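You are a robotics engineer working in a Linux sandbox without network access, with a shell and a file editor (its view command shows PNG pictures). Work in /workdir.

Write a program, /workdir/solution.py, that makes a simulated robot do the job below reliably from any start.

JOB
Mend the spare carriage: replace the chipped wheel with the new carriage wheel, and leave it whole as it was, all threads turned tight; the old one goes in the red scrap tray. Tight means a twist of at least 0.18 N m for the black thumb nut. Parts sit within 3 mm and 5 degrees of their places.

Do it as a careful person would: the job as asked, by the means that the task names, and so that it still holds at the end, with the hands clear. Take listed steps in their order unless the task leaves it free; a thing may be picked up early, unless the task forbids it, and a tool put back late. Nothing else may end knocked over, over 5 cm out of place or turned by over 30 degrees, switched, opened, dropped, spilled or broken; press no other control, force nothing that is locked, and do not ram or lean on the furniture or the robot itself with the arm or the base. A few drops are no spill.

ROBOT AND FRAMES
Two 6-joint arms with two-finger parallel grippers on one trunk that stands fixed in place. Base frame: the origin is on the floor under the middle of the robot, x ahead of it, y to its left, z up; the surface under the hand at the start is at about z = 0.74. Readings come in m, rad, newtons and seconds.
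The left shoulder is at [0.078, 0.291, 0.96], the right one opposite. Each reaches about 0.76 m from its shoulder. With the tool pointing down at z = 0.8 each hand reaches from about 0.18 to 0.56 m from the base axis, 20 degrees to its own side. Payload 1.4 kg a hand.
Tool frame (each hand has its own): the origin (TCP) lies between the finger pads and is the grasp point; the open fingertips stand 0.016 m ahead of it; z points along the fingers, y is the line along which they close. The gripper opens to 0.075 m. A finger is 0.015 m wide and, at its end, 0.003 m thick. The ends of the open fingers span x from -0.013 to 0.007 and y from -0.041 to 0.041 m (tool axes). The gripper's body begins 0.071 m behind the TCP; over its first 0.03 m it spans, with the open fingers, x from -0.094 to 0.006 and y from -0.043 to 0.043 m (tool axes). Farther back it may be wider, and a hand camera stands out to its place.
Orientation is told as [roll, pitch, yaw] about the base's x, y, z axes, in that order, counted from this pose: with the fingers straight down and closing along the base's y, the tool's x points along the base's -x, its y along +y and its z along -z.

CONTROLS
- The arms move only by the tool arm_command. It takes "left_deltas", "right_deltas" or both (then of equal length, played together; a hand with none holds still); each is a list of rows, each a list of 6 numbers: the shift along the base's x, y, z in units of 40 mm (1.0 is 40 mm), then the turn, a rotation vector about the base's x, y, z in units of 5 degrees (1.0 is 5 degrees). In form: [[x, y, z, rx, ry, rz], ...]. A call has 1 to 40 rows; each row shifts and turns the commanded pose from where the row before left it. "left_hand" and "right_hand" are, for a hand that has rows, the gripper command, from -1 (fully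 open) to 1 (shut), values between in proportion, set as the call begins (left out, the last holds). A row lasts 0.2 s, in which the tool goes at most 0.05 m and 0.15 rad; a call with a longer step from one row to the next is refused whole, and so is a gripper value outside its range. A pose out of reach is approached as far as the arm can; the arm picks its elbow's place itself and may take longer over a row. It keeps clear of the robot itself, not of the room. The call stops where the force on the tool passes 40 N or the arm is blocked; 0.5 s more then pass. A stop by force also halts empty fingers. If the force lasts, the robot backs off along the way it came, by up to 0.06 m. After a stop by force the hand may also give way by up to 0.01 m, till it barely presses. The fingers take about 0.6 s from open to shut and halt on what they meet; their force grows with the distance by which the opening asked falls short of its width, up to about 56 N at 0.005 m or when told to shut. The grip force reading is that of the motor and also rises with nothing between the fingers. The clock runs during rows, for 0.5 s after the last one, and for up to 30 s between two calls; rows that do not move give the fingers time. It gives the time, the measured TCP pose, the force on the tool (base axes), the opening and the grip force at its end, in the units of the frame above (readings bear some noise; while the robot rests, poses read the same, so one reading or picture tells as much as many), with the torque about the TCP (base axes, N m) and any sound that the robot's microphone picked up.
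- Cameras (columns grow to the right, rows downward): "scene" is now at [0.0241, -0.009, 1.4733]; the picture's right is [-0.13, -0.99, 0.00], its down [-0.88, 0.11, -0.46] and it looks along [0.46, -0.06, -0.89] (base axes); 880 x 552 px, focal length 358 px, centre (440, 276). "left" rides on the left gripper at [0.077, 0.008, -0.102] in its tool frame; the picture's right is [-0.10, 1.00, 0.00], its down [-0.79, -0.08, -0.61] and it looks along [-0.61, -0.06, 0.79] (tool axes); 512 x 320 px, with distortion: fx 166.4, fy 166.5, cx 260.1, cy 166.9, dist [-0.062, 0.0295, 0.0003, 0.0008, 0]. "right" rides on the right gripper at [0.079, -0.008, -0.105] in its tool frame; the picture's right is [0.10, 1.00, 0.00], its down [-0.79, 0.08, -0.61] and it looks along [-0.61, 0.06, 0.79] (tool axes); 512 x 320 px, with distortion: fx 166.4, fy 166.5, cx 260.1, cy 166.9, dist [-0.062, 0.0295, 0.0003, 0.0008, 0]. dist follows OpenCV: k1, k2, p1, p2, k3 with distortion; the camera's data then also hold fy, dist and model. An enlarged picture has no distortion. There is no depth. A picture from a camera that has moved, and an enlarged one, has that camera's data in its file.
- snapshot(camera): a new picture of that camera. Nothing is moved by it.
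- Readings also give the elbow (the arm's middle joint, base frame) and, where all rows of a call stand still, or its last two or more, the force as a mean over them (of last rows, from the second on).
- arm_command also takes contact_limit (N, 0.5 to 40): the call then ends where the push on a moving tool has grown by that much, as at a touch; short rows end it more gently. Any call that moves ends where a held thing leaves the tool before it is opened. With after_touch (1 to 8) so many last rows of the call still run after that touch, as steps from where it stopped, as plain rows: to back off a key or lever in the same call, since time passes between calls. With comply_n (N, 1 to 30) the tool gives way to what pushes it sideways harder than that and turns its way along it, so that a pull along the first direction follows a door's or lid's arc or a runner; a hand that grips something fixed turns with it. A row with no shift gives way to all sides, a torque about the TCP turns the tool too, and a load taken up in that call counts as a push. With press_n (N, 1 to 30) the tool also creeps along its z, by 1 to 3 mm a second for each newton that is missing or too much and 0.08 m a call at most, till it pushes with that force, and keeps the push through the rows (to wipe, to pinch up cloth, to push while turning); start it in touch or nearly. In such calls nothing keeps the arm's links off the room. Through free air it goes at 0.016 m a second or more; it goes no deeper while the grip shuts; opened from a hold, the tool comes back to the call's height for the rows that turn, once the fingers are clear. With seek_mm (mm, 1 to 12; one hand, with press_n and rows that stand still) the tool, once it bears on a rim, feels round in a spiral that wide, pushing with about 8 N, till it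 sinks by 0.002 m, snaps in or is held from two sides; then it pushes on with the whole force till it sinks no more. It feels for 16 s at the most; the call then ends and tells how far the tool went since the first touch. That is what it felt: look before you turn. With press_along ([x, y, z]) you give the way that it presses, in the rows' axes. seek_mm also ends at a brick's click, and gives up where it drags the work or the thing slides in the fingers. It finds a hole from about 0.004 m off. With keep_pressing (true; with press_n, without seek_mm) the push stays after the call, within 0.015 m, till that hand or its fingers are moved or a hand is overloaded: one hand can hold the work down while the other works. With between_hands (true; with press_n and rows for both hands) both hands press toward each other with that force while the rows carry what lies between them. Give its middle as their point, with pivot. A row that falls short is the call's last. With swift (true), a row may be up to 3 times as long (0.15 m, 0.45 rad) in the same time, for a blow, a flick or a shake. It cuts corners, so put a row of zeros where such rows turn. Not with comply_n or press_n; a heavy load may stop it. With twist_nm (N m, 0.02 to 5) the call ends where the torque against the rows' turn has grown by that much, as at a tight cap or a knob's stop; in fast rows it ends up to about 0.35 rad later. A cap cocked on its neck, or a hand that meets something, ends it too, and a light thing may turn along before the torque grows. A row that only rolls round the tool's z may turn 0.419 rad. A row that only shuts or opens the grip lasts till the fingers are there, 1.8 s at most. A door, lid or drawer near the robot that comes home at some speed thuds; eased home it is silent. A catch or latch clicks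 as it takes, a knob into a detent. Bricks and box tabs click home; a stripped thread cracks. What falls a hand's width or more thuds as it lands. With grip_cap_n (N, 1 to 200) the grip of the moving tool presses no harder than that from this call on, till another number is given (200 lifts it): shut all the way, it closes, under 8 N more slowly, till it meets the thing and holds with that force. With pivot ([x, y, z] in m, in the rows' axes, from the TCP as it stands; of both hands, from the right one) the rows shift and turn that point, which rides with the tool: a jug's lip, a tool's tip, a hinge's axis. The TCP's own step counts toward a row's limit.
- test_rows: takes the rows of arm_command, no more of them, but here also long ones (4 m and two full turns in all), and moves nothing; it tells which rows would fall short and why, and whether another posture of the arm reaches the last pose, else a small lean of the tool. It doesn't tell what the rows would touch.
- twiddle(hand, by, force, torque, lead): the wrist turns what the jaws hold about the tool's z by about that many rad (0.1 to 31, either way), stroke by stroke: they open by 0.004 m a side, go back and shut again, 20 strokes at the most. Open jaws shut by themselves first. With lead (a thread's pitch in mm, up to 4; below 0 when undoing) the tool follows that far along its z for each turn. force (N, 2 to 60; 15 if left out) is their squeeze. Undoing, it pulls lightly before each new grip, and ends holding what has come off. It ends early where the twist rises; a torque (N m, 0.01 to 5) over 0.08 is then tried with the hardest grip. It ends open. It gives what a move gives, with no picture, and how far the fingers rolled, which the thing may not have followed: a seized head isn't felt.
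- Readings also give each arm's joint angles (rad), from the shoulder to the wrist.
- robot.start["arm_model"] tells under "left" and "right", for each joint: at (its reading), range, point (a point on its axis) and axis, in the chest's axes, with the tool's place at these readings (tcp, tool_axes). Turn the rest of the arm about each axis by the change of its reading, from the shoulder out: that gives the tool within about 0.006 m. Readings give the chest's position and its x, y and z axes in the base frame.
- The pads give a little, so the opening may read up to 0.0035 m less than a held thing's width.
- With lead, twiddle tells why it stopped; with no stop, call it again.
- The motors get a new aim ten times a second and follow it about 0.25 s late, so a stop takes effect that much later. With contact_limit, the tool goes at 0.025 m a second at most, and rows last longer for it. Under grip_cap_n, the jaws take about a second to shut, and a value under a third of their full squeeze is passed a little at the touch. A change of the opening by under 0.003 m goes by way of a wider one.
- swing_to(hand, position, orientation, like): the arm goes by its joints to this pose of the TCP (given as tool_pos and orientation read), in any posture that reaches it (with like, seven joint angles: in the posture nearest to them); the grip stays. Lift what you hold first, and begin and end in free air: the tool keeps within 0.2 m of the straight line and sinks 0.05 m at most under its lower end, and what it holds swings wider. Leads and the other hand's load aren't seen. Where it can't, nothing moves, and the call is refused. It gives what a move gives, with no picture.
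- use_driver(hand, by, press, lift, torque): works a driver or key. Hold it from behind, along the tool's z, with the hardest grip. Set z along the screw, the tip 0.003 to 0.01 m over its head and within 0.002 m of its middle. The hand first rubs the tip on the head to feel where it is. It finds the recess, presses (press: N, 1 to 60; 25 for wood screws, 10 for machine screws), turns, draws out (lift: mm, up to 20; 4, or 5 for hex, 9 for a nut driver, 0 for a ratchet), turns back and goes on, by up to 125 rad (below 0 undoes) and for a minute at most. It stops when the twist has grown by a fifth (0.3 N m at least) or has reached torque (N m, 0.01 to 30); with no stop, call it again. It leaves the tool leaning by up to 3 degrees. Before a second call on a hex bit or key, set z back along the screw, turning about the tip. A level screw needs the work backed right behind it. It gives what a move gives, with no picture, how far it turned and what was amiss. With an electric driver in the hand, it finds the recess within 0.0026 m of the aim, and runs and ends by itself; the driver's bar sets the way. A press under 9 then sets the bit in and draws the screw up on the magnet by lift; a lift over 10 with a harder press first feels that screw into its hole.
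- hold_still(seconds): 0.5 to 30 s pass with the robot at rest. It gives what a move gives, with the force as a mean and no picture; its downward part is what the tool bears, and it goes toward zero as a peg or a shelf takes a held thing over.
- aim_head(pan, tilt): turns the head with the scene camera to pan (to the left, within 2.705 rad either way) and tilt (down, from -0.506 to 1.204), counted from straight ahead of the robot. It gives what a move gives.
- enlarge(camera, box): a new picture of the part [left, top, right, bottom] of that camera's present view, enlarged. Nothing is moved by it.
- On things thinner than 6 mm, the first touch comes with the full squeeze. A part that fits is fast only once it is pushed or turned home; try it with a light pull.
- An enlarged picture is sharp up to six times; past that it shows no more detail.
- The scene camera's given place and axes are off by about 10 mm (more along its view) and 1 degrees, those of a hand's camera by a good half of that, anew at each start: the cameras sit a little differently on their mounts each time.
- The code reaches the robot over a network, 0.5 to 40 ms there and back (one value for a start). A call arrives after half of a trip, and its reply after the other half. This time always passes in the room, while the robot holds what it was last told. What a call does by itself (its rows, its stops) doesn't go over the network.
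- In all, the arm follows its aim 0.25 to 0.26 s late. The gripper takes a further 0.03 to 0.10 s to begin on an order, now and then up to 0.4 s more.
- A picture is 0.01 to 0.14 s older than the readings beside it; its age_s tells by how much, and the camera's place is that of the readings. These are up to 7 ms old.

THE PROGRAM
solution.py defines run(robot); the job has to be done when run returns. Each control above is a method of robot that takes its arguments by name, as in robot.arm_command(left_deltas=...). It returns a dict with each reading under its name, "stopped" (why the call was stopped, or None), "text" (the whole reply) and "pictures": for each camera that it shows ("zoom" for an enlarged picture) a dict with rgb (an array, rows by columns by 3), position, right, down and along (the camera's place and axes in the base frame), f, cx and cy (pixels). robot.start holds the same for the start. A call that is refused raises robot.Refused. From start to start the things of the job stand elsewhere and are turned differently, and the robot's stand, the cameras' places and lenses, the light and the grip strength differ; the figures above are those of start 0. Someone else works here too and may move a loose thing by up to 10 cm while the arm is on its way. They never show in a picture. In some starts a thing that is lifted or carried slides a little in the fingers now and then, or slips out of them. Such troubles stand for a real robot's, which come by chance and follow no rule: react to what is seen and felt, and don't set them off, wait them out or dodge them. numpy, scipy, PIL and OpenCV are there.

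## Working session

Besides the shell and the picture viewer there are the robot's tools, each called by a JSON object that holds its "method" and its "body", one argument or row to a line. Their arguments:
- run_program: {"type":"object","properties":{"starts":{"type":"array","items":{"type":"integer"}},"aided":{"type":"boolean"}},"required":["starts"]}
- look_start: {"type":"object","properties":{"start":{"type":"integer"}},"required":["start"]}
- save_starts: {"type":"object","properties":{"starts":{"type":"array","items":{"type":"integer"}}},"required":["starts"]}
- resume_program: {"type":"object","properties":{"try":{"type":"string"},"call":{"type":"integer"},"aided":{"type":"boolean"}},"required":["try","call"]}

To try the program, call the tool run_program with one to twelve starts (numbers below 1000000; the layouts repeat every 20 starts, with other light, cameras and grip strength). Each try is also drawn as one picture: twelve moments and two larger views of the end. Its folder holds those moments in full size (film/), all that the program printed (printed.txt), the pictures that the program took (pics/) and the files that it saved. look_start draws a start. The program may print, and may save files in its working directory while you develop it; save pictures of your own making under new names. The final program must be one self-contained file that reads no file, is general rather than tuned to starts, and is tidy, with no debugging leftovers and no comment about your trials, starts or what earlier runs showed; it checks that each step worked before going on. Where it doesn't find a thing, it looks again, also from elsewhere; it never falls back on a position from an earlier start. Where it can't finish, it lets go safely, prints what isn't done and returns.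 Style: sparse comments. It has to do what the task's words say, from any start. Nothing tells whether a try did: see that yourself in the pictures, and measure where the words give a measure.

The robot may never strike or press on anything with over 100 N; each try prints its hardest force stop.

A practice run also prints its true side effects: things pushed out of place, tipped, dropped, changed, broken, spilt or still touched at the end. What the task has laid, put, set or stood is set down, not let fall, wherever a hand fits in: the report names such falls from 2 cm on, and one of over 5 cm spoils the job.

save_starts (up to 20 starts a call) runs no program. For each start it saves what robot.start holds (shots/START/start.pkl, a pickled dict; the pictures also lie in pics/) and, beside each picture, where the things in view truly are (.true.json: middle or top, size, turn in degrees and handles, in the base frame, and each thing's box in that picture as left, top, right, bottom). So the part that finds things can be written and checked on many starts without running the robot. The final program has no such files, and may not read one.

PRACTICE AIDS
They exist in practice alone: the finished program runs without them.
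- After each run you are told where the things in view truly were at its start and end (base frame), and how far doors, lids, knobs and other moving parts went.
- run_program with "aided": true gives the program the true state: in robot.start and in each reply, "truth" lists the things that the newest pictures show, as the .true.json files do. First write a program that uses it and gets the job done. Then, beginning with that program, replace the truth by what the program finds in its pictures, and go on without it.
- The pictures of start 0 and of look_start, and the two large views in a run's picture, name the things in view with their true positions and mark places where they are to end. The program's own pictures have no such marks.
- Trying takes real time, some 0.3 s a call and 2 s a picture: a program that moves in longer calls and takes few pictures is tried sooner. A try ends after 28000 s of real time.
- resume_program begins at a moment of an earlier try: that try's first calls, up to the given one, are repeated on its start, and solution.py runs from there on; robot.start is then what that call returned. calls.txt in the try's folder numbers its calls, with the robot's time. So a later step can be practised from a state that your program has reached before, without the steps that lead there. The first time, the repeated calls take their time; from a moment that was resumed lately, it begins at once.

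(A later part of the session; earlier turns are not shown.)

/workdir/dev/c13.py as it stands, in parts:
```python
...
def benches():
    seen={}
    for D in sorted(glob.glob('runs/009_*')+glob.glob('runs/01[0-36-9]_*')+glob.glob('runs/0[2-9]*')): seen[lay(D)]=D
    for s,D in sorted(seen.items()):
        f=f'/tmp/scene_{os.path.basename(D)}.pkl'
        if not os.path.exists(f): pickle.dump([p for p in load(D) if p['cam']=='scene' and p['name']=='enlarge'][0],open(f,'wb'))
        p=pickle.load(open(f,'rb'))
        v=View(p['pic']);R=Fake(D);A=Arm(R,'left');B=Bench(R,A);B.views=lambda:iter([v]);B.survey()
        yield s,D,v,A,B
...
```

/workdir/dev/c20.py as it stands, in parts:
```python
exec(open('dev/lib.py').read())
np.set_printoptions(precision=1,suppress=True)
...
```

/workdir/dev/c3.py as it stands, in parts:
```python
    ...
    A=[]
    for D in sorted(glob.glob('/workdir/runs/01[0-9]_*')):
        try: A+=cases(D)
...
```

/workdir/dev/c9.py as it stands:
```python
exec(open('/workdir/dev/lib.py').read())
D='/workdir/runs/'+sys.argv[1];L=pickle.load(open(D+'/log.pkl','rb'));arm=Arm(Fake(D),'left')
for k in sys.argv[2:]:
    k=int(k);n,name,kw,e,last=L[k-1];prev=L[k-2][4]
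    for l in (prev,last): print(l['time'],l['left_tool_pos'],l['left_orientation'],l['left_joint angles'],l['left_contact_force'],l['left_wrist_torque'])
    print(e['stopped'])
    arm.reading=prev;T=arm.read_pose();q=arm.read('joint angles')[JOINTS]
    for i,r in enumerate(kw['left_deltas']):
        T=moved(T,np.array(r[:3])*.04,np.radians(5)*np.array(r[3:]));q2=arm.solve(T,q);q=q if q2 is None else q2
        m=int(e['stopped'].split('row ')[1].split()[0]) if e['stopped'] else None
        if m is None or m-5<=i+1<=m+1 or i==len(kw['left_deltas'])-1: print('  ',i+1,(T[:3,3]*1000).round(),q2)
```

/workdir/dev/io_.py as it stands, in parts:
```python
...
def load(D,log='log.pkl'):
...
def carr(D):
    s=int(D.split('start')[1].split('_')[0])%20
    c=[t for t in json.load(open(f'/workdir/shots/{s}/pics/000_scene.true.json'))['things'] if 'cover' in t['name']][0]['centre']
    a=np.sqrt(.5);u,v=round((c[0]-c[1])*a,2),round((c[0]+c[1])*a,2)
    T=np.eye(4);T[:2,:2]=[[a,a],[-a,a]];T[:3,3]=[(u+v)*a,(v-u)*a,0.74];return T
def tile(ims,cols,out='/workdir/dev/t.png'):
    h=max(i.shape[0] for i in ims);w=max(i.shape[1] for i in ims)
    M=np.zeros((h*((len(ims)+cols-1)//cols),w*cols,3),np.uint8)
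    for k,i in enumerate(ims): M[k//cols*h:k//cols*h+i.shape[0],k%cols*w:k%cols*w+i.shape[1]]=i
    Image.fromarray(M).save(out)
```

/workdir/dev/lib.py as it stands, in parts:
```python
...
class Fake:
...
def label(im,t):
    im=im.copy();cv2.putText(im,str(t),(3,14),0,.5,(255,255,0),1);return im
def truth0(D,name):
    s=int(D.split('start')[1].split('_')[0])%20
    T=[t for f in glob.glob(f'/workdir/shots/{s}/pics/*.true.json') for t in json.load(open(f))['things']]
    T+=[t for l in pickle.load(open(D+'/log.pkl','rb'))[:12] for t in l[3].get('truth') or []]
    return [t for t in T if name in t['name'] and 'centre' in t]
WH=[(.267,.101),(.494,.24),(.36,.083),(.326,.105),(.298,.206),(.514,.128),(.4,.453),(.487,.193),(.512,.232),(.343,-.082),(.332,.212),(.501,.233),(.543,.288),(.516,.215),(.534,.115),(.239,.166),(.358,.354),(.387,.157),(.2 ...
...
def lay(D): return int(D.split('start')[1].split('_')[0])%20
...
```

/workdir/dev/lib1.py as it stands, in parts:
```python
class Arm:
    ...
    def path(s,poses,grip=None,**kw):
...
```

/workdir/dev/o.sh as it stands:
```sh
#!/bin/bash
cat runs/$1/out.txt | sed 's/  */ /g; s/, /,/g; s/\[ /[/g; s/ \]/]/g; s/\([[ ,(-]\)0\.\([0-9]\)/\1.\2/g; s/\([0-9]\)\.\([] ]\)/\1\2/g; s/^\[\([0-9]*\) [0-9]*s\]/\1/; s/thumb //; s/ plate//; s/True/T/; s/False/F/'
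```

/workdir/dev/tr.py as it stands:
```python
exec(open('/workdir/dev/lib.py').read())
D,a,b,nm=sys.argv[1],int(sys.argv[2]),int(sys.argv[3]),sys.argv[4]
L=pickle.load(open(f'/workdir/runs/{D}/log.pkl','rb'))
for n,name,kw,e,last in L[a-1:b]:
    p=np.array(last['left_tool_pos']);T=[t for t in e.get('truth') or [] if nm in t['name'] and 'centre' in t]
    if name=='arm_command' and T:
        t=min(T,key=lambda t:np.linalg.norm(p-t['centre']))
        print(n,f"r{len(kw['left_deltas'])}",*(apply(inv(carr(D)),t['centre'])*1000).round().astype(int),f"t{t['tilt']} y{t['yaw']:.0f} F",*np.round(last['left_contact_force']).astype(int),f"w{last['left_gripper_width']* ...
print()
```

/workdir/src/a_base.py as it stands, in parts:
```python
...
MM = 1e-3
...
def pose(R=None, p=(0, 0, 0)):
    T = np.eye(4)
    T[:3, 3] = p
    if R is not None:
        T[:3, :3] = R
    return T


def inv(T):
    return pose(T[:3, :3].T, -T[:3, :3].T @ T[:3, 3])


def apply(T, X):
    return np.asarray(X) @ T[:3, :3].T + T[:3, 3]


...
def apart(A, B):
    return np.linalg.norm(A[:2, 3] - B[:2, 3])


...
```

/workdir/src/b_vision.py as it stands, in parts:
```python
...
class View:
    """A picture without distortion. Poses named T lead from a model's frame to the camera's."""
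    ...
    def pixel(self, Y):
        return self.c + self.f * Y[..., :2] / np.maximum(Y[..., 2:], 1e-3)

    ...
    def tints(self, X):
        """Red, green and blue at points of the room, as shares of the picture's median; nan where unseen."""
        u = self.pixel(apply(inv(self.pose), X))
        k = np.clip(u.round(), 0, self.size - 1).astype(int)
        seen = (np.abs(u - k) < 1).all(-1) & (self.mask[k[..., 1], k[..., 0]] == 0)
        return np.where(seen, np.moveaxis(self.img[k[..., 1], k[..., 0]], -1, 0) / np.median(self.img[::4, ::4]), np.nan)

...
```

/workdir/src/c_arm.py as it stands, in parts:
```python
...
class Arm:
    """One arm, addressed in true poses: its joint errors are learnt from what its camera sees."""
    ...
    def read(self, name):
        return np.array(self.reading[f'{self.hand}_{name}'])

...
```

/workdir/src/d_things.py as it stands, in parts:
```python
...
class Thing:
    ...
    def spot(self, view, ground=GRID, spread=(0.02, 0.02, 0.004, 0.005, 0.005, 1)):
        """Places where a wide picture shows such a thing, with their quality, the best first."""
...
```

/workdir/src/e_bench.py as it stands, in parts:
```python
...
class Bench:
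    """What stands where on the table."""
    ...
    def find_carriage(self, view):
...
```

View /workdir/dev/t.png

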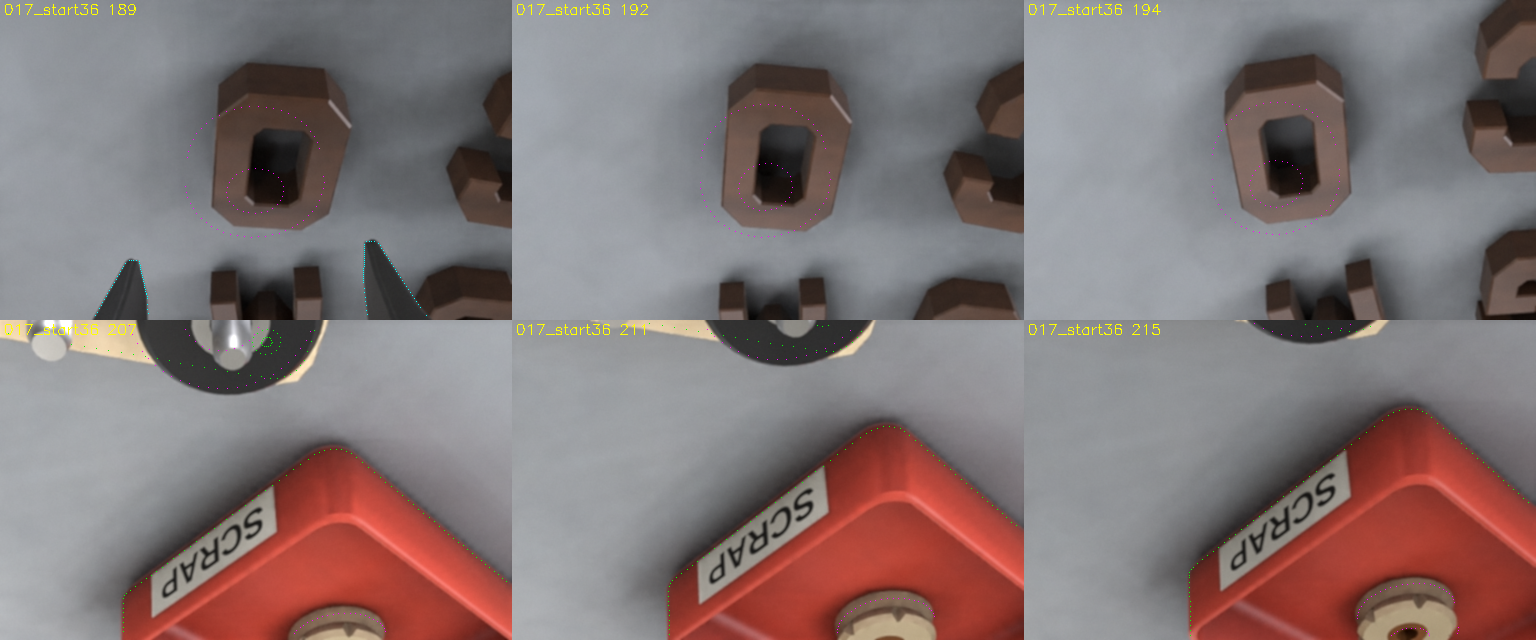

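```bash
cd /workdir && cat dev/io_.py; cat > dev/c21.py <<'E'
exec(open('dev/lib.py').read())
ims=[]
for D in sorted(glob.glob('runs/01[0-9]_*')+glob.glob('runs/0[2-9]*')):
    if len(sys.argv)>1 and not any(D.endswith(a) for a in sys.argv[1:]): continue
    try: P=load(D)
    except Exception: continue
    F=Fake(D);L=pickle.load(open(D+'/log.pkl','rb'))
    k=[l[0] for l in L if l[1]=='enlarge' and l[2]['camera']=='scene']
    if not k: continue
    p=[p for p in P if p['n']==k[0]][0];v=View(p['pic']);B=Bench(F,Arm(F,'left'))
    if not B.find_carriage(v): print(D,'no carriage');continue
    C=carr(D);out=[]
    for pl,q in B.spare.spot(v):
        if apart(pl,B.carriage.pose)<.08: continue
        t=(C@inv(B.carriage.pose)@pl)[:2,3];ok=np.linalg.norm(t-WH[lay(D)])<.015
        ring=lambda r,z:np.nanmedian(v.tints(apply(pl,[np.array([r*np.cos(a),r*np.sin(a),z])*MM for a in range(44)])),1)
        out.append(f"{'*' if ok else ''}{q:.2f} {ring(14,14)} hub {ring(6.3,14).sum()/ring(14,14).sum():.1f}")
        u=v.pixel(apply(inv(v.pose),pl[:3,3])).astype(int)
        ims.append(label(cv2.resize(np.pad(v.rgb,((30,30),(30,30),(0,0)))[u[1]:u[1]+60,u[0]:u[0]+60],None,fx=2,fy=2),f'{D[14:]} {q:.2f}'))
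    print(D[5:8],D[14:],' | '.join(out).replace('0.','.'))
tile(ims,12)
E
python3 dev/c21.py
```

```text
import sys,glob,json,pickle,os
sys.path.insert(0,'/workdir/dev')
import numpy as np,cv2
from PIL import Image
def load(D,log='log.pkl'):
    L=pickle.load(open(D+'/'+log,'rb'))
    fs=sorted((f for f in glob.glob(D+'/pics/*.png') if not os.path.basename(f).startswith('000')),key=lambda f:int(os.path.basename(f).split('_')[0]))
    P=[l for l in L if l[1] in('enlarge','snapshot')]
    fs=fs[len(fs)-len(P):]
    out=[]
    for l,f in zip(P,fs):
        pic=dict(list(l[3]['pictures'].values())[0]);pic['rgb']=np.array(Image.open(f).convert('RGB'))
        out.append(dict(n=l[0],name=l[1],cam=l[2]['camera'],pic=pic,last=l[4],file=f,truth=l[3].get('truth')))
    return out
def start(D): return pickle.load(open(f"/workdir/shots/{int(D.split('start')[1].split('_')[0])%20}/start.pkl",'rb'))
def carr(D):
    s=int(D.split('start')[1].split('_')[0])%20
    c=[t for t in json.load(open(f'/workdir/shots/{s}/pics/000_scene.true.json'))['things'] if 'cover' in t['name']][0]['centre']
    a=np.sqrt(.5);u,v=round((c[0]-c[1])*a,2),round((c[0]+c[1])*a,2)
    T=np.eye(4);T[:2,:2]=[[a,a],[-a,a]];T[:3,3]=[(u+v)*a,(v-u)*a,0.74];return T
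def tile(ims,cols,out='/workdir/dev/t.png'):
    h=max(i.shape[0] for i in ims);w=max(i.shape[1] for i in ims)
    M=np.zeros((h*((len(ims)+cols-1)//cols),w*cols,3),np.uint8)
    for k,i in enumerate(ims): M[k//cols*h:k//cols*h+i.shape[0],k%cols*w:k%cols*w+i.shape[1]]=i
    Image.fromarray(M).save(out)
010 0 *1.00 [.35 .35 .35] hub 3.3 | .67 [.7  .72 .71] hub .5 | .65 [.82 .7  .52] hub .7 | .63 [.53 .49 .52] hub .8 | .60 [.81 .79 .71] hub .6 | .53 [.63 .59 .54] hub 1.0 | .52 [.41 .38 .36] hub .9 | .50 [.49 .45 .42] hub .8
010 14 *1.00 [.45 .48 .52] hub 3.0 | .77 [.71 .6  .56] hub .2 | .76 [.81 .89 .95] hub .4 | .72 [.48 .53 .58] hub .7 | .67 [.46 .51 .62] hub .8 | .54 [.44 .46 .49] hub .8 | .53 [.41 .42 .43] hub .8 | .51 [.43 .48 .54] hub .9
010 15 *1.00 [.41 .41 .42] hub 3.2 | .66 [1.2  1.17 1.13] hub .3 | .61 [.76 .7  .66] hub .6 | .60 [.85 .78 .72] hub .6
010 17 *1.00 [.49 .49 .52] hub 3.4 | .71 [.51 .51 .65] hub .7 | .71 [.75 .78 .82] hub .4 | .66 [.39 .48 .62] hub .9 | .61 [.76 .54 .58] hub 1.2 | .51 [.56 .53 .53] hub 1.0
010 18 *1.00 [.53 .52 .55] hub 3.2 | .73 [.46 .47 .54] hub .9 | .73 [.77 .76 .76] hub .4 | .61 [.6  .52 .54] hub .7 | .57 [.78 .74 .69] hub .6 | .56 [.77 .5  .51] hub 1.3 | .52 [.44 .42 .42] hub 1.3 | .50 [.39 .35 .34] hub .9 | .50 [.55 .5  .47] hub 1.0
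010 2 *1.00 [.37 .37 .36] hub 3.3 | .70 [1.14 1.15 1.09] hub .3 | .61 [.48 .5  .5 ] hub .8 | .56 [.56 .51 .54] hub .7 | .54 [.44 .44 .42] hub 1.0
010 4 *1.00 [.52 .54 .59] hub 3.3 | .68 [1.19 1.19 1.16] hub .3 | .64 [.53 .53 .61] hub .8 | .56 [.84 .72 .67] hub .7 | .53 [1.06 1.03 .92] hub 1.2
011 20 *.96 [.39 .38 .4 ] hub 3.5 | *.96 [.39 .38 .4 ] hub 3.5 | .64 [.86 .84 .84] hub .4 | .60 [.43 .47 .54] hub 1.0 | .55 [.51 .47 .44] hub .8 | .53 [.91 .78 .66] hub .5 | .50 [.45 .41 .38] hub .8
011 21 *1.00 [.68 .69 .7 ] hub 2.7 | .64 [.74 .7  .63] hub .6 | .62 [.63 .59 .51] hub .6 | .60 [.65 .65 .62] hub .4 | .58 [.66 .62 .54] hub 1.1
011 23 *1.00 [.45 .47 .49] hub 3.2 | .73 [.36 .4  .49] hub .8 | .68 [.98 1.   .99] hub .3 | .67 [.4  .42 .5 ] hub .8 | .66 [.64 .63 .59] hub .7 | .54 [.64 .63 .64] hub .9
011 24 *1.00 [.6  .63 .71] hub 3.0 | .75 [.79 .67 .66] hub .3 | .70 [1.06 1.08 1.13] hub .3 | .67 [.51 .44 .44] hub .5 | .65 [.6  .59 .6 ] hub .6 | .59 [.63 .62 .61] hub .6 | .52 [.79 .69 .68] hub 1.0
011 25 *.98 [.49 .51 .5 ] hub 3.1 | .68 [.42 .44 .44] hub 1.0 | .60 [.82 .88 .88] hub .5 | .53 [.3  .29 .27] hub .8 | .50 [.53 .57 .59] hub .8
011 27 *1.00 [.53 .53 .56] hub 3.0 | .70 [.53 .55 .63] hub .9 | .61 [1.07 1.08 1.09] hub .3 | .60 [.49 .47 .57] hub .9 | .53 [.46 .46 .48] hub 1.0 | .51 [.39 .37 .37] hub 1.0
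012 15 *1.00 [.41 .41 .42] hub 3.2 | .63 [.84 .84 .84] hub .4 | .57 [.78 .68 .55] hub .7 | .52 [.47 .47 .49] hub .9 | .52 [.74 .7  .6 ] hub .6
012 2 *1.00 [.38 .38 .37] hub 3.3 | *1.00 [.38 .38 .37] hub 3.3 | .73 [1.1  1.11 1.06] hub .3 | .73 [.52 .55 .57] hub .8 | .67 [1.06 .91 .64] hub .7 | .54 [.53 .49 .44] hub .8 | .52 [.45 .44 .42] hub 1.0
012 5 *1.00 [.63 .62 .65] hub 2.8 | .62 [.88 .84 .79] hub .8 | .61 [.42 .41 .44] hub .8 | .59 [.81 .75 .77] hub .8 | .53 [1.3  1.21 1.1 ] hub .3
013 0 *1.00 [.36 .36 .36] hub 3.2 | .73 [.67 .65 .59] hub 1.4 | .67 [.76 .77 .75] hub .4 | .66 [.81 .77 .7 ] hub .6 | .64 [.54 .5  .52] hub .8 | .58 [.5  .46 .43] hub .9 | .54 [.63 .58 .53] hub 1.0 | .50 [.4  .37 .35] hub .9
013 11 *1.00 [.58 .59 .64] hub 2.8 | .72 [.68 .71 .71] hub .5 | .62 [.73 .72 .7 ] hub .6 | .61 [.46 .53 .62] hub .9 | .58 [.43 .41 .41] hub .9 | .52 [.47 .48 .51] hub 1.0
013 12 *1.00 [.52 .53 .55] hub 3.0 | .72 [1.3  1.26 1.2 ] hub .3 | .70 [.47 .49 .56] hub .9 | .70 [1.07 .9  .71] hub .6
013 13 *1.00 [.52 .55 .56] hub 3.0 | .75 [.96 1.02 1.02] hub .3 | .63 [.49 .49 .49] hub .9 | .61 [.92 .87 .7 ] hub .6 | .53 [.52 .52 .51] hub .9 | .51 [.54 .57 .58] hub .8
013 14 *1.00 [.45 .49 .53] hub 3.0 | .77 [.73 .62 .58] hub .3 | .71 [.84 .91 .97] hub .4 | .68 [.45 .5  .64] hub 1.0 | .58 [.46 .48 .5 ] hub .7 | .51 [.69 .62 .58] hub 1.0
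013 16 *1.00 [.6  .6  .61] hub 3.0 | .67 [.84 .84 .83] hub .4 | .58 [.75 .41 .42] hub 1.3
013 17 *1.00 [.49 .49 .52] hub 3.3 | .75 [1.1  1.13 1.19] hub .3 | .66 [.44 .49 .61] hub .9 | .63 [.47 .51 .63] hub .9 | .57 [.82 .59 .64] hub 1.2 | .53 [.41 .41 .44] hub 1.1 | .51 [.57 .53 .52] hub 1.0
013 18 *1.00 [.53 .52 .54] hub 3.2 | .69 [.77 .76 .74] hub .4 | .62 [1.02 .86 .65] hub .6 | .61 [.89 .83 .73] hub .8 | .56 [.43 .42 .43] hub 1.3 | .56 [.8  .51 .49] hub 1.3 | .51 [.43 .39 .37] hub .8 | .51 [.38 .35 .33] hub .9 | .50 [.56 .51 .48] hub 1.0
013 19 *1.00 [.59 .61 .62] hub 3.0 | .76 [.93 .96 .93] hub .4 | .65 [.76 .76 .73] hub .6 | .65 [.52 .55 .6 ] hub .8 | .57 [.56 .57 .55] hub .8 | .51 [.46 .44 .4 ] hub .9 | .51 [.63 .59 .53] hub 1.1
013 5 *1.00 [.63 .63 .65] hub 2.8 | .64 [.34 .31 .28] hub .9 | .60 [.6  .52 .45] hub .7 | .54 [1.26 1.17 1.08] hub .3
013 6 *1.00 [.57 .58 .63] hub 3.0 | .76 [.99 .98 .97] hub .4 | .72 [.58 .55 .64] hub .8 | .61 [.51 .51 .64] hub .9 | .54 [.51 .46 .43] hub .9 | .52 [.52 .51 .5 ] hub .9
013 9 *1.00 [.35 .36 .37] hub 3.4 | .69 [.91 .96 .97] hub .4 | .67 [.69 .74 .74] hub .8 | .63 [.71 .68 .65] hub .7 | .58 [1.01 .88 .66] hub .7
015 0 *1.00 [.35 .36 .35] hub 3.3 | .71 [.4  .45 .53] hub 1.0 | .70 [.65 .65 .63] hub 1.3 | .65 [.69 .7  .68] hub .5 | .61 [.92 .87 .76] hub .5 | .54 [.81 .53 .48] hub 1.0 | .51 [.52 .49 .45] hub .8 | .50 [.44 .45 .45] hub 1.0 | .50 [.44 .42 .39] hub .8
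015 13 *1.00 [.52 .55 .56] hub 3.0 | .76 [.97 1.04 1.03] hub .3 | .57 [.56 .6  .63] hub .8 | .54 [.51 .52 .52] hub .8
016 0 *1.00 [.36 .36 .36] hub 3.3 | .69 [.8  .71 .53] hub .6 | .65 [.86 .8  .71] hub .6 | .61 [1.15 1.15 1.09] hub .3 | .59 [.65 .63 .57] hub .6 | .53 [.52 .49 .46] hub .8 | .53 [.43 .41 .38] hub .8 | .52 [.63 .59 .54] hub 1.0
016 11 *1.00 [.57 .59 .63] hub 2.8 | .73 [.73 .71 .7 ] hub .8 | .71 [.51 .47 .56] hub .7 | .58 [1.13 1.13 1.12] hub .3 | .56 [.42 .4  .4 ] hub .9 | .52 [.41 .4  .4 ] hub .9
016 13 *1.00 [.52 .55 .56] hub 3.0 | .75 [.96 1.02 1.02] hub .3 | .64 [.49 .5  .49] hub .9 | .64 [.84 .76 .61] hub .7
016 18 *1.00 [.53 .52 .54] hub 3.2 | .77 [.41 .42 .5 ] hub .8 | .68 [.79 .77 .76] hub .4 | .64 [1.01 .86 .65] hub .6 | .57 [.75 .52 .5 ] hub 1.3 | .51 [.39 .36 .34] hub .9
016 21 *1.00 [.69 .7  .71] hub 2.7 | .70 [.52 .53 .5 ] hub .6 | .66 [.5  .47 .48] hub .7 | .65 [.8  .76 .68] hub .6 | .61 [.62 .57 .53] hub .6 | .58 [.45 .41 .36] hub .9 | .50 [.37 .34 .3 ] hub 1.0
016 23 *1.00 [.47 .48 .51] hub 3.2 | .71 [.82 .74 .59] hub .7 | .69 [.73 .76 .76] hub .4 | .65 [.42 .44 .52] hub .8 | .56 [.67 .68 .71] hub 1.0 | .54 [.53 .44 .43] hub .8 | .51 [.48 .49 .5 ] hub 1.3
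016 28 *1.00 [.68 .67 .7 ] hub 2.8 | .71 [1.1  1.06 1.03] hub .3 | .61 [.51 .51 .56] hub .9 | .60 [.69 .59 .59] hub .7 | .51 [.41 .36 .34] hub .9 | .50 [.45 .4  .37] hub .8
016 6 *1.00 [.57 .58 .63] hub 3.0 | .76 [.99 .98 .97] hub .4 | .73 [.58 .55 .64] hub .8 | .62 [.51 .51 .64] hub .9 | .55 [.51 .47 .43] hub .9
017 21 *1.00 [.69 .7  .7 ] hub 2.7 | .76 [.46 .47 .52] hub .9 | .69 [.57 .56 .53] hub .7 | .65 [.95 .95 .92] hub .3 | .60 [.74 .71 .64] hub .6 | .55 [.44 .41 .36] hub .8 | .54 [.44 .44 .43] hub 1.2
017 29 *1.00 [.35 .33 .33] hub 3.2 | .66 [1.1  1.07 1.02] hub .3 | .61 [.69 .64 .59] hub .7 | .61 [.48 .47 .54] hub .8 | .55 [.36 .33 .29] hub 1.0 | .51 [.48 .45 .44] hub 1.0
017 30 *1.00 [.64 .64 .67] hub 2.5 | .69 [.41 .41 .4 ] hub .8 | .64 [.51 .49 .52] hub .7 | .59 [.58 .54 .52] hub .7 | .59 [.7  .68 .64] hub .6 | .58 [.44 .43 .44] hub 1.3 | .57 [.37 .34 .33] hub 1.0 | .55 [.61 .62 .65] hub 2.1 | .53 [.65 .54 .53] hub .9 | .50 [.42 .39 .37] hub .9
017 31 *1.00 [.58 .57 .59] hub 3.0 | .73 [.79 .74 .71] hub 1.3 | .62 [.69 .62 .66] hub .7 | .61 [1.37 1.33 1.3 ] hub .3 | .59 [.88 .83 .76] hub .7 | .50 [.47 .44 .43] hub .8
017 32 *.99 [.52 .54 .56] hub 3.0 | .67 [1.34 1.31 1.22] hub .2 | .65 [.55 .55 .59] hub .8 | .61 [1.22 1.07 .78] hub .6
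017 33 *1.00 [.62 .58 .58] hub 2.9 | .71 [1.32 1.24 1.17] hub .3 | .59 [.53 .47 .58] hub .8
017 34 *1.00 [.63 .64 .7 ] hub 2.7 | .73 [.69 .7  .74] hub .5 | .56 [.58 .5  .58] hub .7
017 35 *1.00 [.46 .46 .49] hub 2.9 | .71 [1.08 1.07 1.06] hub .3 | .65 [.54 .53 .57] hub .6 | .56 [.58 .57 .56] hub .6 | .53 [.55 .53 .56] hub .9 | .51 [.3  .28 .27] hub .9 | .51 [1.08 1.05 1.01] hub .9
017 36 .80 [.78 .66 .6 ] hub .3 | .65 [1.11 1.15 1.13] hub .3 | .65 [.49 .48 .54] hub .8 | .63 [.94 .84 .63] hub .6 | .62 [.79 .44 .41] hub 1.4 | .54 [.6  .63 .63] hub .7
017 37 *1.00 [.62 .6  .63] hub 2.5 | .74 [.59 .51 .51] hub 1.1 | .71 [.48 .47 .56] hub .7 | .70 [.78 .71 .66] hub .7 | .69 [1.17 1.12 1.08] hub .3 | .58 [.49 .46 .47] hub 1.2 | .52 [.46 .41 .4 ] hub .7
017 38 *1.00 [.4  .4  .41] hub 3.5 | .72 [1.11 1.11 1.09] hub .3 | .66 [.47 .47 .55] hub .8 | .63 [.46 .49 .63] hub 1.0
017 39 *1.00 [.52 .52 .53] hub 3.0 | .71 [.52 .49 .54] hub .8 | .66 [.75 .7  .68] hub 1.0 | .64 [.91 .84 .77] hub .6 | .63 [.84 .84 .83] hub .4 | .54 [.53 .51 .5 ] hub .9
```

```bash
cd /workdir && cat > /tmp/a.py <<'E'
exec(open('dev/lib.py').read())
D='runs/017_start36';P=load(D);F=Fake(D)
p=[p for p in P if p['cam']=='scene'][0];v=View(p['pic']);B=Bench(F,Arm(F,'left'));B.find_carriage(v)
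pl=B.carriage.pose@inv(carr(D))@pose(p=[.358,.354,.74])
ring=lambda r,z:np.nanmedian(v.tints(apply(pl,[np.array([r*np.cos(a),r*np.sin(a),z])*MM for a in range(44)])),1)
print(ring(14,14),ring(6,14),ring(40,0),np.median(v.img))
tile([v.rgb],1)
E
python3 /tmp/a.py
```

```text
[0.75 0.77 0.81] [1.72 1.73 1.74] [1.12 1.18 1.24] 140.50787
```

View /workdir/dev/t.png

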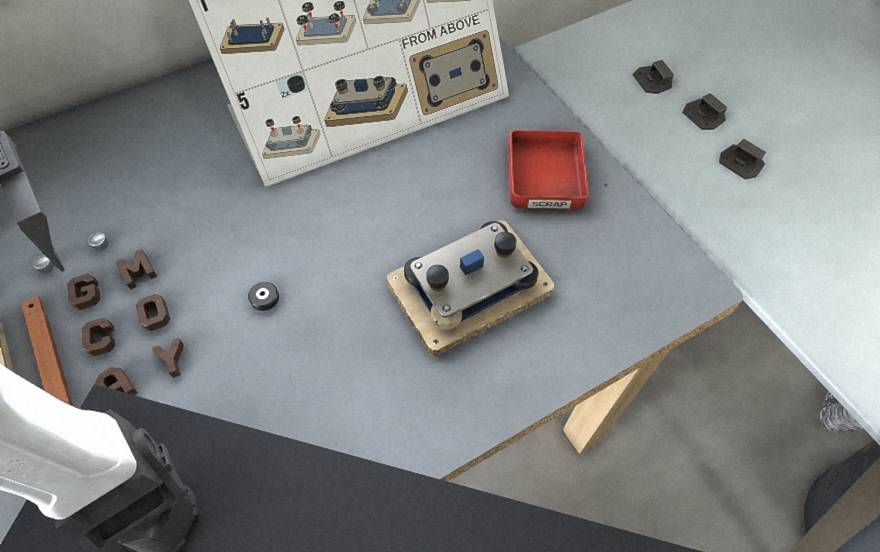

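```bash
cd /workdir && bash dev/o.sh 017_start37 | awk '$1>=116 && $1<=215' | grep -v ' look ' | cut -c1-130; python3 dev/tr.py 017_start37 118 200 'thumb' | cut -c1-1500 | head -30
```

```text
116 undo 18 7.6 23.3 [2.2 1.6 32.3] .026
117 pulled 30.612008638194744 [-1.1 .9 0]
117 gripped .026
119 TEXT arm_command ['stopped in row 23 (left hand): the held thing left the tool; the commanded pose is now the measured one'] s
119 UPSET stopped in row 23 (left hand): the held thing left the tool; the commanded pose is now the measured one
122 fit nut .24 [.3 -5.2 18.6 -.1 -.3 .3] T
124 fit nut .38 [4.3 -5.1 18.4 -.1 0 -.1] T
128 fit nut .39 [-15 -3.4 21.1 .2 -.2 0] T
130 fit nut .28 [4.3 -14 7.8 .1 .4 .1] T
135 fit nut .33 [5.7 .4 1.6 .1 -0 -0] T
136 TEXT arm_command ["left hand out of reach,approached as far as the arm can: row 15 (row 15: the arm would meet the robot's bod
138 fit nut .38 [10.2 -6.5 12.4 5.7 -105.8 .2] T
138 UPSET the nut has moved
141 fit nut .18 [10.9 1.3 4.9 .1 -0 0] T
143 fit nut .25 [17 .9 -3.8 -.1 .1 0] T
147 fit nut .53 [1 -1.1 2 14.9 -282.8 .2] T
149 fit nut .29 [3.4 -11.3 8.9 .1 .2 0] T
153 fit nut .52 [3.2 -1.6 2.5 26.1 -283.8 1] T
157 fit nut .4 [1.8 4.6 -.4 -.2 .1 -.1] T
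159 fit nut .48 [8.1 16.1 -14.6 -.3 .1 0] F
164 fit nut .36 [16.5 1.5 -3.2 -0 .3 -0] F
166 fit nut .4 [3 1.8 -7.7 .1 -0 -.4] T
170 fit nut .48 [5.8 12.3 4.5 -.1 .1 -.1] T
172 fit nut .28 [12.2 7.5 -12 0 .2 -0] T
176 fit nut .4 [21.9 7.5 -13.7 -130.7 -409.3 5] T
178 fit nut .56 [-8.1 -1.2 4.4 -29.2 -218.2 .2] T
178 at nut F [404.9 378.4 745.2] err [-4.9 2.8 .3] tilt 90
180 fit nut .56 [1.7 -1.9 1.2 -125.1 -109.4 -24.6] T
180 at nut F [406.6 376.6 746.4] err [-4 2 1.2] tilt 90
183 landed [0 .5 -0] [-2 -.1 .3]
184 gripped .0267
187 fit nut .41 [.3 .2 1.6 -0 -.1 0] T
189 down [-1.8 .1 7.9] [-3 -.1 10.7]
189 UPSET the place on the table is taken
191 TEXT arm_command ['stopped in row 1 (left hand): the held thing left the tool; the commanded pose is now the measured one'] st
191 UPSET stopped in row 1 (left hand): the held thing left the tool; the commanded pose is now the measured one
194 fit nut .07 [-10 .8 -3.4 -0 -0 0] F
196 fit nut .03 [-9.7 -2.6 -4.7 0 -0 -0] F
200 fit nut .94 [-.1 1.4 -.6 .2 -.7 -.8] T
200 at nut F [330.7 342.7 739.7] err [-2.3 2.9 0] tilt 0
200 STEP take a collar off
203 fit collar .9 [.3 -.3 -.4 .2 -.1 -1.1] T
203 at collar T [431.1 110.6 792.6] err [.8 -.3 .1] tilt 0
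206 landed [1.1 .1 1] [-.1 -.3 .1]
207 gripped .0208
210 fit collar .98 [-.3 -.2 .6 .4 -.6 0] T
210 in hand err [-2.2 3.3 -.8] tilt 1
211 down [-1.3 -.9 .8] [.3 -.2 -.7]
215 fit collar .92 [-.3 -.7 .3 .2 -.1 -.1] T
215 at collar F [402.5 394.4 740] err [-1.4 2.5 .5] tilt 0
215 STEP take a collar off
118 r4 48 -2 119 t0 y-12 F 0 -1 0 w26; 119 r23 -253 172 13 t90 y-69 F 0 -1 0 w0; 120 r3 -253 172 13 t90 y-69 F 0 -1 -1 w14; 121 r6 -253 172 13 t90 y-69 F 0 0 0 w14; 123 r12 -253 172 13 t90 y-69 F 0 0 -1 w14; 125 r4 -253 172 13 t90 y-69 F 0 0 -1 w14; 127 r10 -253 172 13 t90 y-69 F -1 -1 -1 w14; 129 r23 -188 63 8 t0 y-44 F -2 1 0 w14; 131 r24 -253 172 13 t90 y-69 F 1 -1 0 w14; 133 r17 -188 63 8 t0 y-44 F 0 0 0 w14; 136 r20 -253 172 13 t90 y-69 F 2 1 0 w14; 137 r17 -253 172 13 t90 y-69 F 0 0 1 w44; 139 r3 -253 172 13 t90 y-69 F 0 0 0 w58; 140 r6 -253 172 13 t90 y-69 F 1 0 -1 w58; 142 r12 -253 172 13 t90 y-69 F 1 0 1 w58; 144 r4 -253 172 13 t90 y-69 F -1 0 0 w58; 146 r10 -253 172 13 t90 y-69 F -1 0 0 w58; 148 r23 -188 63 8 t0 y-44 F -2 1 1 w58; 150 r24 -253 172 13 t90 y-69 F 1 0 0 w58; 152 r18 -253 172 13 t90 y-69 F -1 1 -1 w58; 154 r18 -253 172 13 t90 y-69 F 0 0 -1 w58; 156 r18 -253 172 13 t90 y-69 F 1 0 0 w58; 158 r15 -253 172 13 t90 y-69 F -1 -1 0 w58; 160 r9 -253 172 13 t90 y-69 F 0 0 0 w58; 163 r28 -188 63 8 t0 y-44 F -2 1 1 w58; 165 r21 -253 172 13 t90 y-69 F 1 -1 0 w58; 169 r4 -253 172 13 t90 y-69 F 1 1 0 w58; 171 r16 -188 63 8 t0 y-44 F -1 1 0 w58; 175 r4 -188 63 8 t0 y-44 F 0 0 -1 w58; 177 r16 -253 172 13 t90 y-69 F 0 -1 0 w58; 179 r13 -253 172 13 t90 y-69 F 1 0 1 w44; 181 r11 -253 172 13 t90 y-69 F -1 0 1 w44; 182 r10 -253 172 13 t90 y-69 F 0 0 0 w44; 183 r5 -253 172 13 t90 y-69 F -2 0 0 w44; 184 r4 -255 173 14 t88 y-77 F 0 1 0 w27; 185 r9 -256 170 56 t88 y-77 F 0 1 -1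 
```

```bash
cd /workdir && bash dev/o.sh 017_start33 | grep -E 'STEP|tight|pulled|started| in \[' | cut -c1-100 | tr '\n' ';'; bash dev/o.sh 017_start33 | grep -E ' (un)?do ' | tail -42 | awk 'NR%6==0' | cut -c1-80
```

```text
0 STEP find the things;15 STEP take a nut off;48 pulled 16.086588814730693 [.8 -.2 -.3];56 STEP take a nut off;177 pulled 25.32343538270584 [-2.3 2 -.6];185 STEP take a collar off;200 STEP take a collar off;217 STEP take a cover off;232 STEP put the chipped wheel in the tray;257 STEP fit a new wheel;272 in [-0 .4 -.6] [0 .4 -.5];274 in [-.5 -.5 1.7] [-1.6 .2 1.2];279 STEP fit a cover;295 in [.2 .8 8.6] [.2 -.3 5.8];297 in [-.5 -.1 -2.9] [.3 -.1 -2];299 in [-.2 -.3 .5] [-1.4 .5 -1.9];304 STEP fit a collar;321 in [-.5 .7 -.3] [.6 -.7 -.4];323 in [-.9 -.3 1] [-2.2 .2 1.6];328 STEP fit a collar;344 in [.1 -.2 8.4] [-.6 .7 8];347 in [-.5 -1.5 8.5] [0 .1 9];349 in [.3 -.8 .1] [-.7 1.7 -.1];351 in [1.1 .7 .4] [-.4 .8 2.1];356 STEP screw a nut tight;371 in [-.5 -1.1 .5] [-1.3 -.2 .4];374 started -.3 [4.5 -.2 8.4] .0269;375 pulled 9.619861587087005 [3.6 -3.5 -8.5];534 tight [23 18 25 27 25 39 29 31 39 48];540 STEP screw a nut tight;556 in [-.9 1.2 .9] [.7 -.8 2.4];559 started 7.0 [.2 -1.3 7.3] .0267;618 tight [28 23 30 46];389 do 0 7.0 [.1 -3.6 4.1] -.8 .0262 .07 .07
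424 do 6 5.0 [-2.9 -3.1 1.9] -.8 .026 -.01 -.01
459 do 12 3.1 [-1.9 -1.8 -3] -.8 .0265 .06 .01
492 do 18 1.2 [-3.4 -3 -.2] -.79 .0269 .01 .01
570 do 0 6.0 [1 -2.1 5.8] -1.49 .027 .07 .03
590 do 6 2.5 [1.2 -2.7 3.9] -1.49 .0262 .05 .05
610 do 12 0 [2.5 1.7 -3.2] 1.07 .0262 -.04 -.08
```

```bash
cd /workdir && cat dev/c1.py; python3 dev/c1.py 017_start37:122,124,126,128,135,138,147,153,157,176,180,187
```

```text
exec(open('/workdir/dev/lib.py').read())
def show(D,ns):
    P={p['n']:p for p in load('/workdir/runs/'+D)}
    return [label(P[n]['pic']['rgb'],f'{D[4:]} {n}') for n in ns if n in P]
if __name__=='__main__':
    ims=[]
    for a in sys.argv[1:]:
        D,ns=a.split(':');ims+=show(D,[int(n) for n in ns.split(',')])
    tile([cv2.resize(i,(400,250),interpolation=cv2.INTER_AREA) for i in ims],4)
```

View /workdir/dev/t.png

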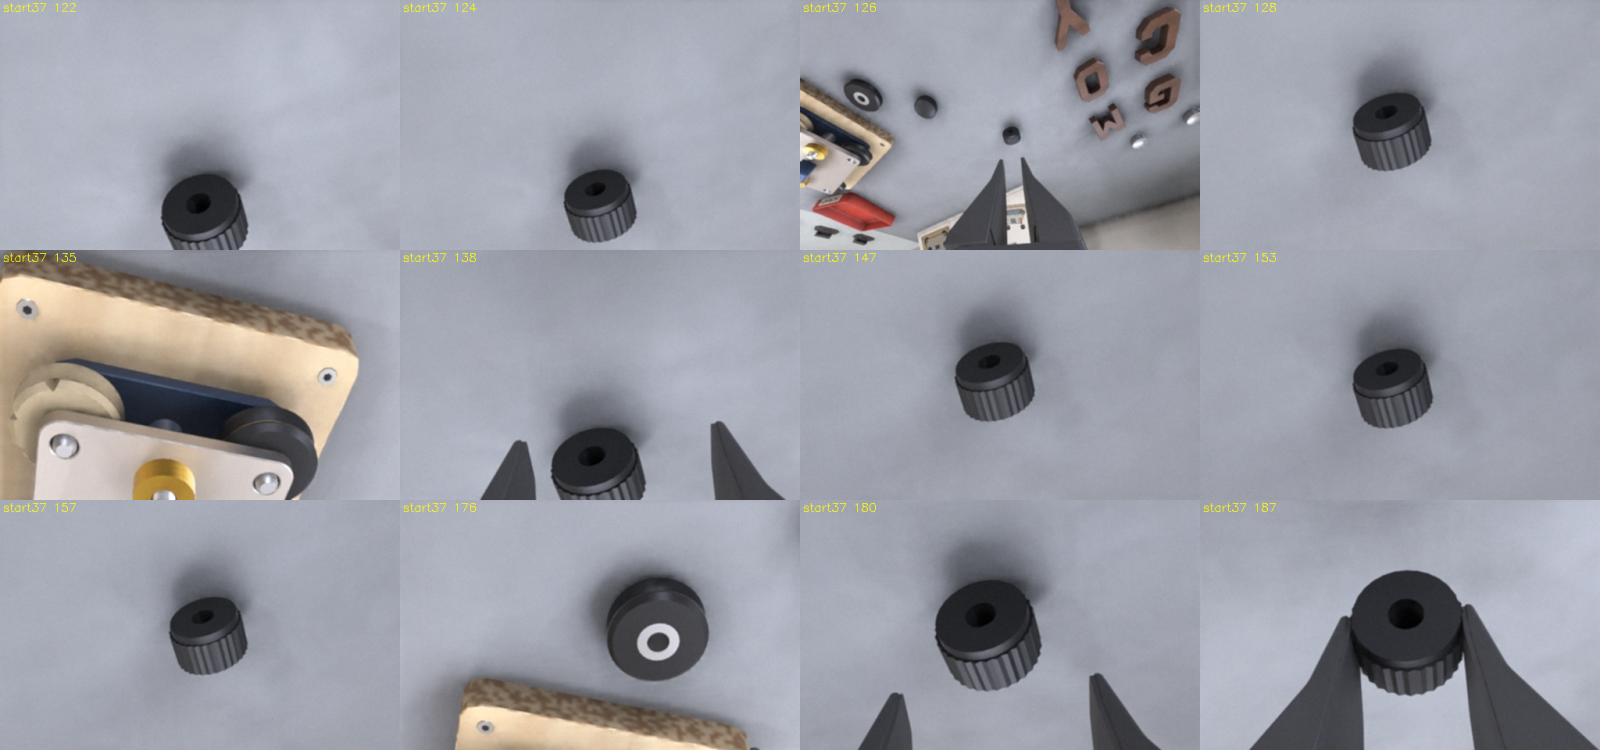

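```bash
cd /workdir && cat dev/tr.py; cat > dev/c22.py <<'E'
exec(open('dev/lib.py').read())
for D in sorted(glob.glob(f'runs/{sys.argv[1]}_*')):
    if not os.path.exists(D+'/log.pkl'): continue
    L=pickle.load(open(D+'/log.pkl','rb'));C=carr(D)
    for i,l in enumerate(L):
        if 'left the tool' in (l[3].get('stopped') or ''):
            w=L[i-1][4]['left_gripper_width'];nm='cover' if w<.018 else 'collar' if w<.023 else 'thumb' if w<.03 else 'wheel'
            p0=np.array(L[i-1][4]['left_tool_pos']);p=np.array(l[4]['left_tool_pos'])
            T=[t for k in range(i,min(i+12,len(L))) for t in L[k][3].get('truth') or [] if nm in t['name'] and k>i]
            t=min(T,key=lambda t:np.linalg.norm((p-t['centre'])[:2])) if T else None
            f=lambda p:(apply(inv(C),p)*1000).round().astype(int)
            print(D[5:8],D[14:],l[0],nm,l[3]['stopped'].split('(')[0][11:],'/',len(l[2]['left_deltas']),'from',f(p0),'stop',f(p),'part',t and (f(t['centre']),t['tilt']))
E
python3 dev/c22.py '01*' | sed 's/array//; s/  */ /g'; grep -h pulled runs/01[367]_*/out.txt | sed 's/\[ */[/g' | awk '{printf "%.0f/%s ", $4, $7}' | tr -d ']'; echo; python3 dev/tr.py 017_start33 369 377 thumb; python3 dev/c9.py 017_start33 373 | tail -4 | cut -c1-200
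```

```text
exec(open('/workdir/dev/lib.py').read())
D,a,b,nm=sys.argv[1],int(sys.argv[2]),int(sys.argv[3]),sys.argv[4]
L=pickle.load(open(f'/workdir/runs/{D}/log.pkl','rb'))
for n,name,kw,e,last in L[a-1:b]:
    p=np.array(last['left_tool_pos']);T=[t for t in e.get('truth') or [] if nm in t['name'] and 'centre' in t]
    if name=='arm_command' and T:
        t=min(T,key=lambda t:np.linalg.norm(p-t['centre']))
        print(n,f"r{len(kw['left_deltas'])}",*(apply(inv(carr(D)),t['centre'])*1000).round().astype(int),f"t{t['tilt']} y{t['yaw']:.0f} F",*np.round(last['left_contact_force']).astype(int),f"w{last['left_gripper_width']*1000:.0f}",end='; ')
print()
010 0 109 cover row 1 / 8 from [-217 -8 43] stop [-218 -9 43] part (([ 0, 0, 62]), 0)
010 18 148 cover row 2 / 7 from [-170 147 44] stop [-170 147 45] part (([-170, 147, 15]), 0)
010 18 286 thumb row 11 / 12 from [48 7 90] stop [52 25 90] part None
010 2 44 wheel row 13 / 18 from [-46 1 87] stop [-27 12 91] part None
011 24 63 collar row 4 / 4 from [-47 5 91] stop [-49 14 91] part (([-50, 0, 57]), 0)
012 2 143 cover row 9 / 9 from [ 2 -2 72] stop [ 1 -1 115] part (([ 0, 1, 62]), 0)
013 14 65 thumb row 22 / 22 from [-48 -3 134] stop [-120 120 46] part (([-71, 135, 8]), 0)
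016 6 178 collar row 18 / 18 from [ 42 10 108] stop [-172 -48 38] part (([-166, -55, 4]), 0)
017 21 241 collar row 9 / 9 from [-295 258 15] stop [-293 261 59] part (([-293, 262, 4]), 0)
017 32 209 cover row 13 / 19 from [-211 29 70] stop [-81 6 136] part (([-172, 12, 15]), 0)
017 37 119 thumb row 23 / 23 from [ 51 -4 135] stop [-277 145 46] part (([-253, 172, 13]), 90)
017 37 191 cover row 1 / 15 from [-253 120 62] stop [-253 121 64] part (([ 0, 0, 62]), 0)
017 37 306 cover row 10 / 19 from [-159 155 62] stop [-98 88 130] part (([-159, 155, 15]), 0)
017 38 63 thumb row 17 / 20 from [-52 8 134] stop [-187 184 112] part (([-140, 144, 8]), 0)
017 39 164 collar row 18 / 18 from [ 46 1 114] stop [-121 112 45] part (([-133, 104, 4]), 0)
017 39 183 cover row 15 / 20 from [ -4 0 114] stop [-223 120 130] part (([-217, 114, 15]), 0)
22/-1. 17/-0.8 18/-1.5 19/-0.6 21/0.7 27/0.4 22/-1.2 21/-1.6 18/0. 22/-0.5 22/-0.9 19/-0.9 21/-1.6 27/-0.4 21/-0.5 22/-0.7 18/-1.3 23/-2.1 17/-1.5 22/-0.3 17/-0.9 27/-0.9 21/-1.4 23/-0.6 20/-0.4 24/-0.4 19/-0.8 23/-0.1 25/-0.6 21/-0.3 22/-1.2 23/-1.7 5/-10.1 15/-1.1 21/-0.3 20/-0.2 23/-1.1 25/-0.7 22/-0.7 20/-1.3 23/-0.4 7/-9. 18/-0.1 20/-1.2 18/-0.4 18/-0.4 24/-0.4 22/-1. 19/-0.2 24/-0.8 22/-0.7 25/-1.3 24/-1.5 28/0.1 21/-0.3 19/0.2 21/-1.7 20/-0.8 20/-1. 19/-0.8 22/-0.9 26/0.1 22/-1.4 25/-0.3 19/0.3 20/-0.9 22/-1.2 30/-1.6 23/-0.4 25/-0.1 16/-0.3 25/-0.6 10/-8.5 22/-0.3 27/-0.2 24/-0.1 20/-1. 20/-0.2 22/-0.2 15/-1.6 31/0. 17/-0.6 15/0.1 24/-0.3 15/-0.1 
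369 r10 48 1 90 t1 y-55 F 0 0 -1 w27; 370 r4 51 1 81 t0 y-55 F 0 0 0 w27; 371 r1 50 0 78 t0 y-55 F -1 0 0 w27; 372 r31 50 0 78 t0 y-55 F -2 1 5 w27; 373 r9 50 0 78 t0 y-106 F -1 1 0 w27; 374 r2 50 0 78 t0 y-106 F 1 -1 -2 w27; 375 r2 50 0 78 t0 y-106 F 4 -4 -8 w27; 376 r4 50 0 78 t0 y-106 F 3 -2 2 w27; 377 r1 50 0 78 t0 y-106 F 3 -1 -1 w27; 
   6 [492.   3. 825.] [ 0.53  1.    0.97  0.9   1.19 -0.66]
   7 [493.   3. 825.] [ 0.52  1.04  0.88  0.99  1.14 -0.78]
   8 [494.   3. 826.] [ 0.52  1.1   0.76  1.09  1.1  -0.91]
   9 [495.   2. 827.] [ 0.51  1.14  0.69  1.15  1.08 -0.97]
```

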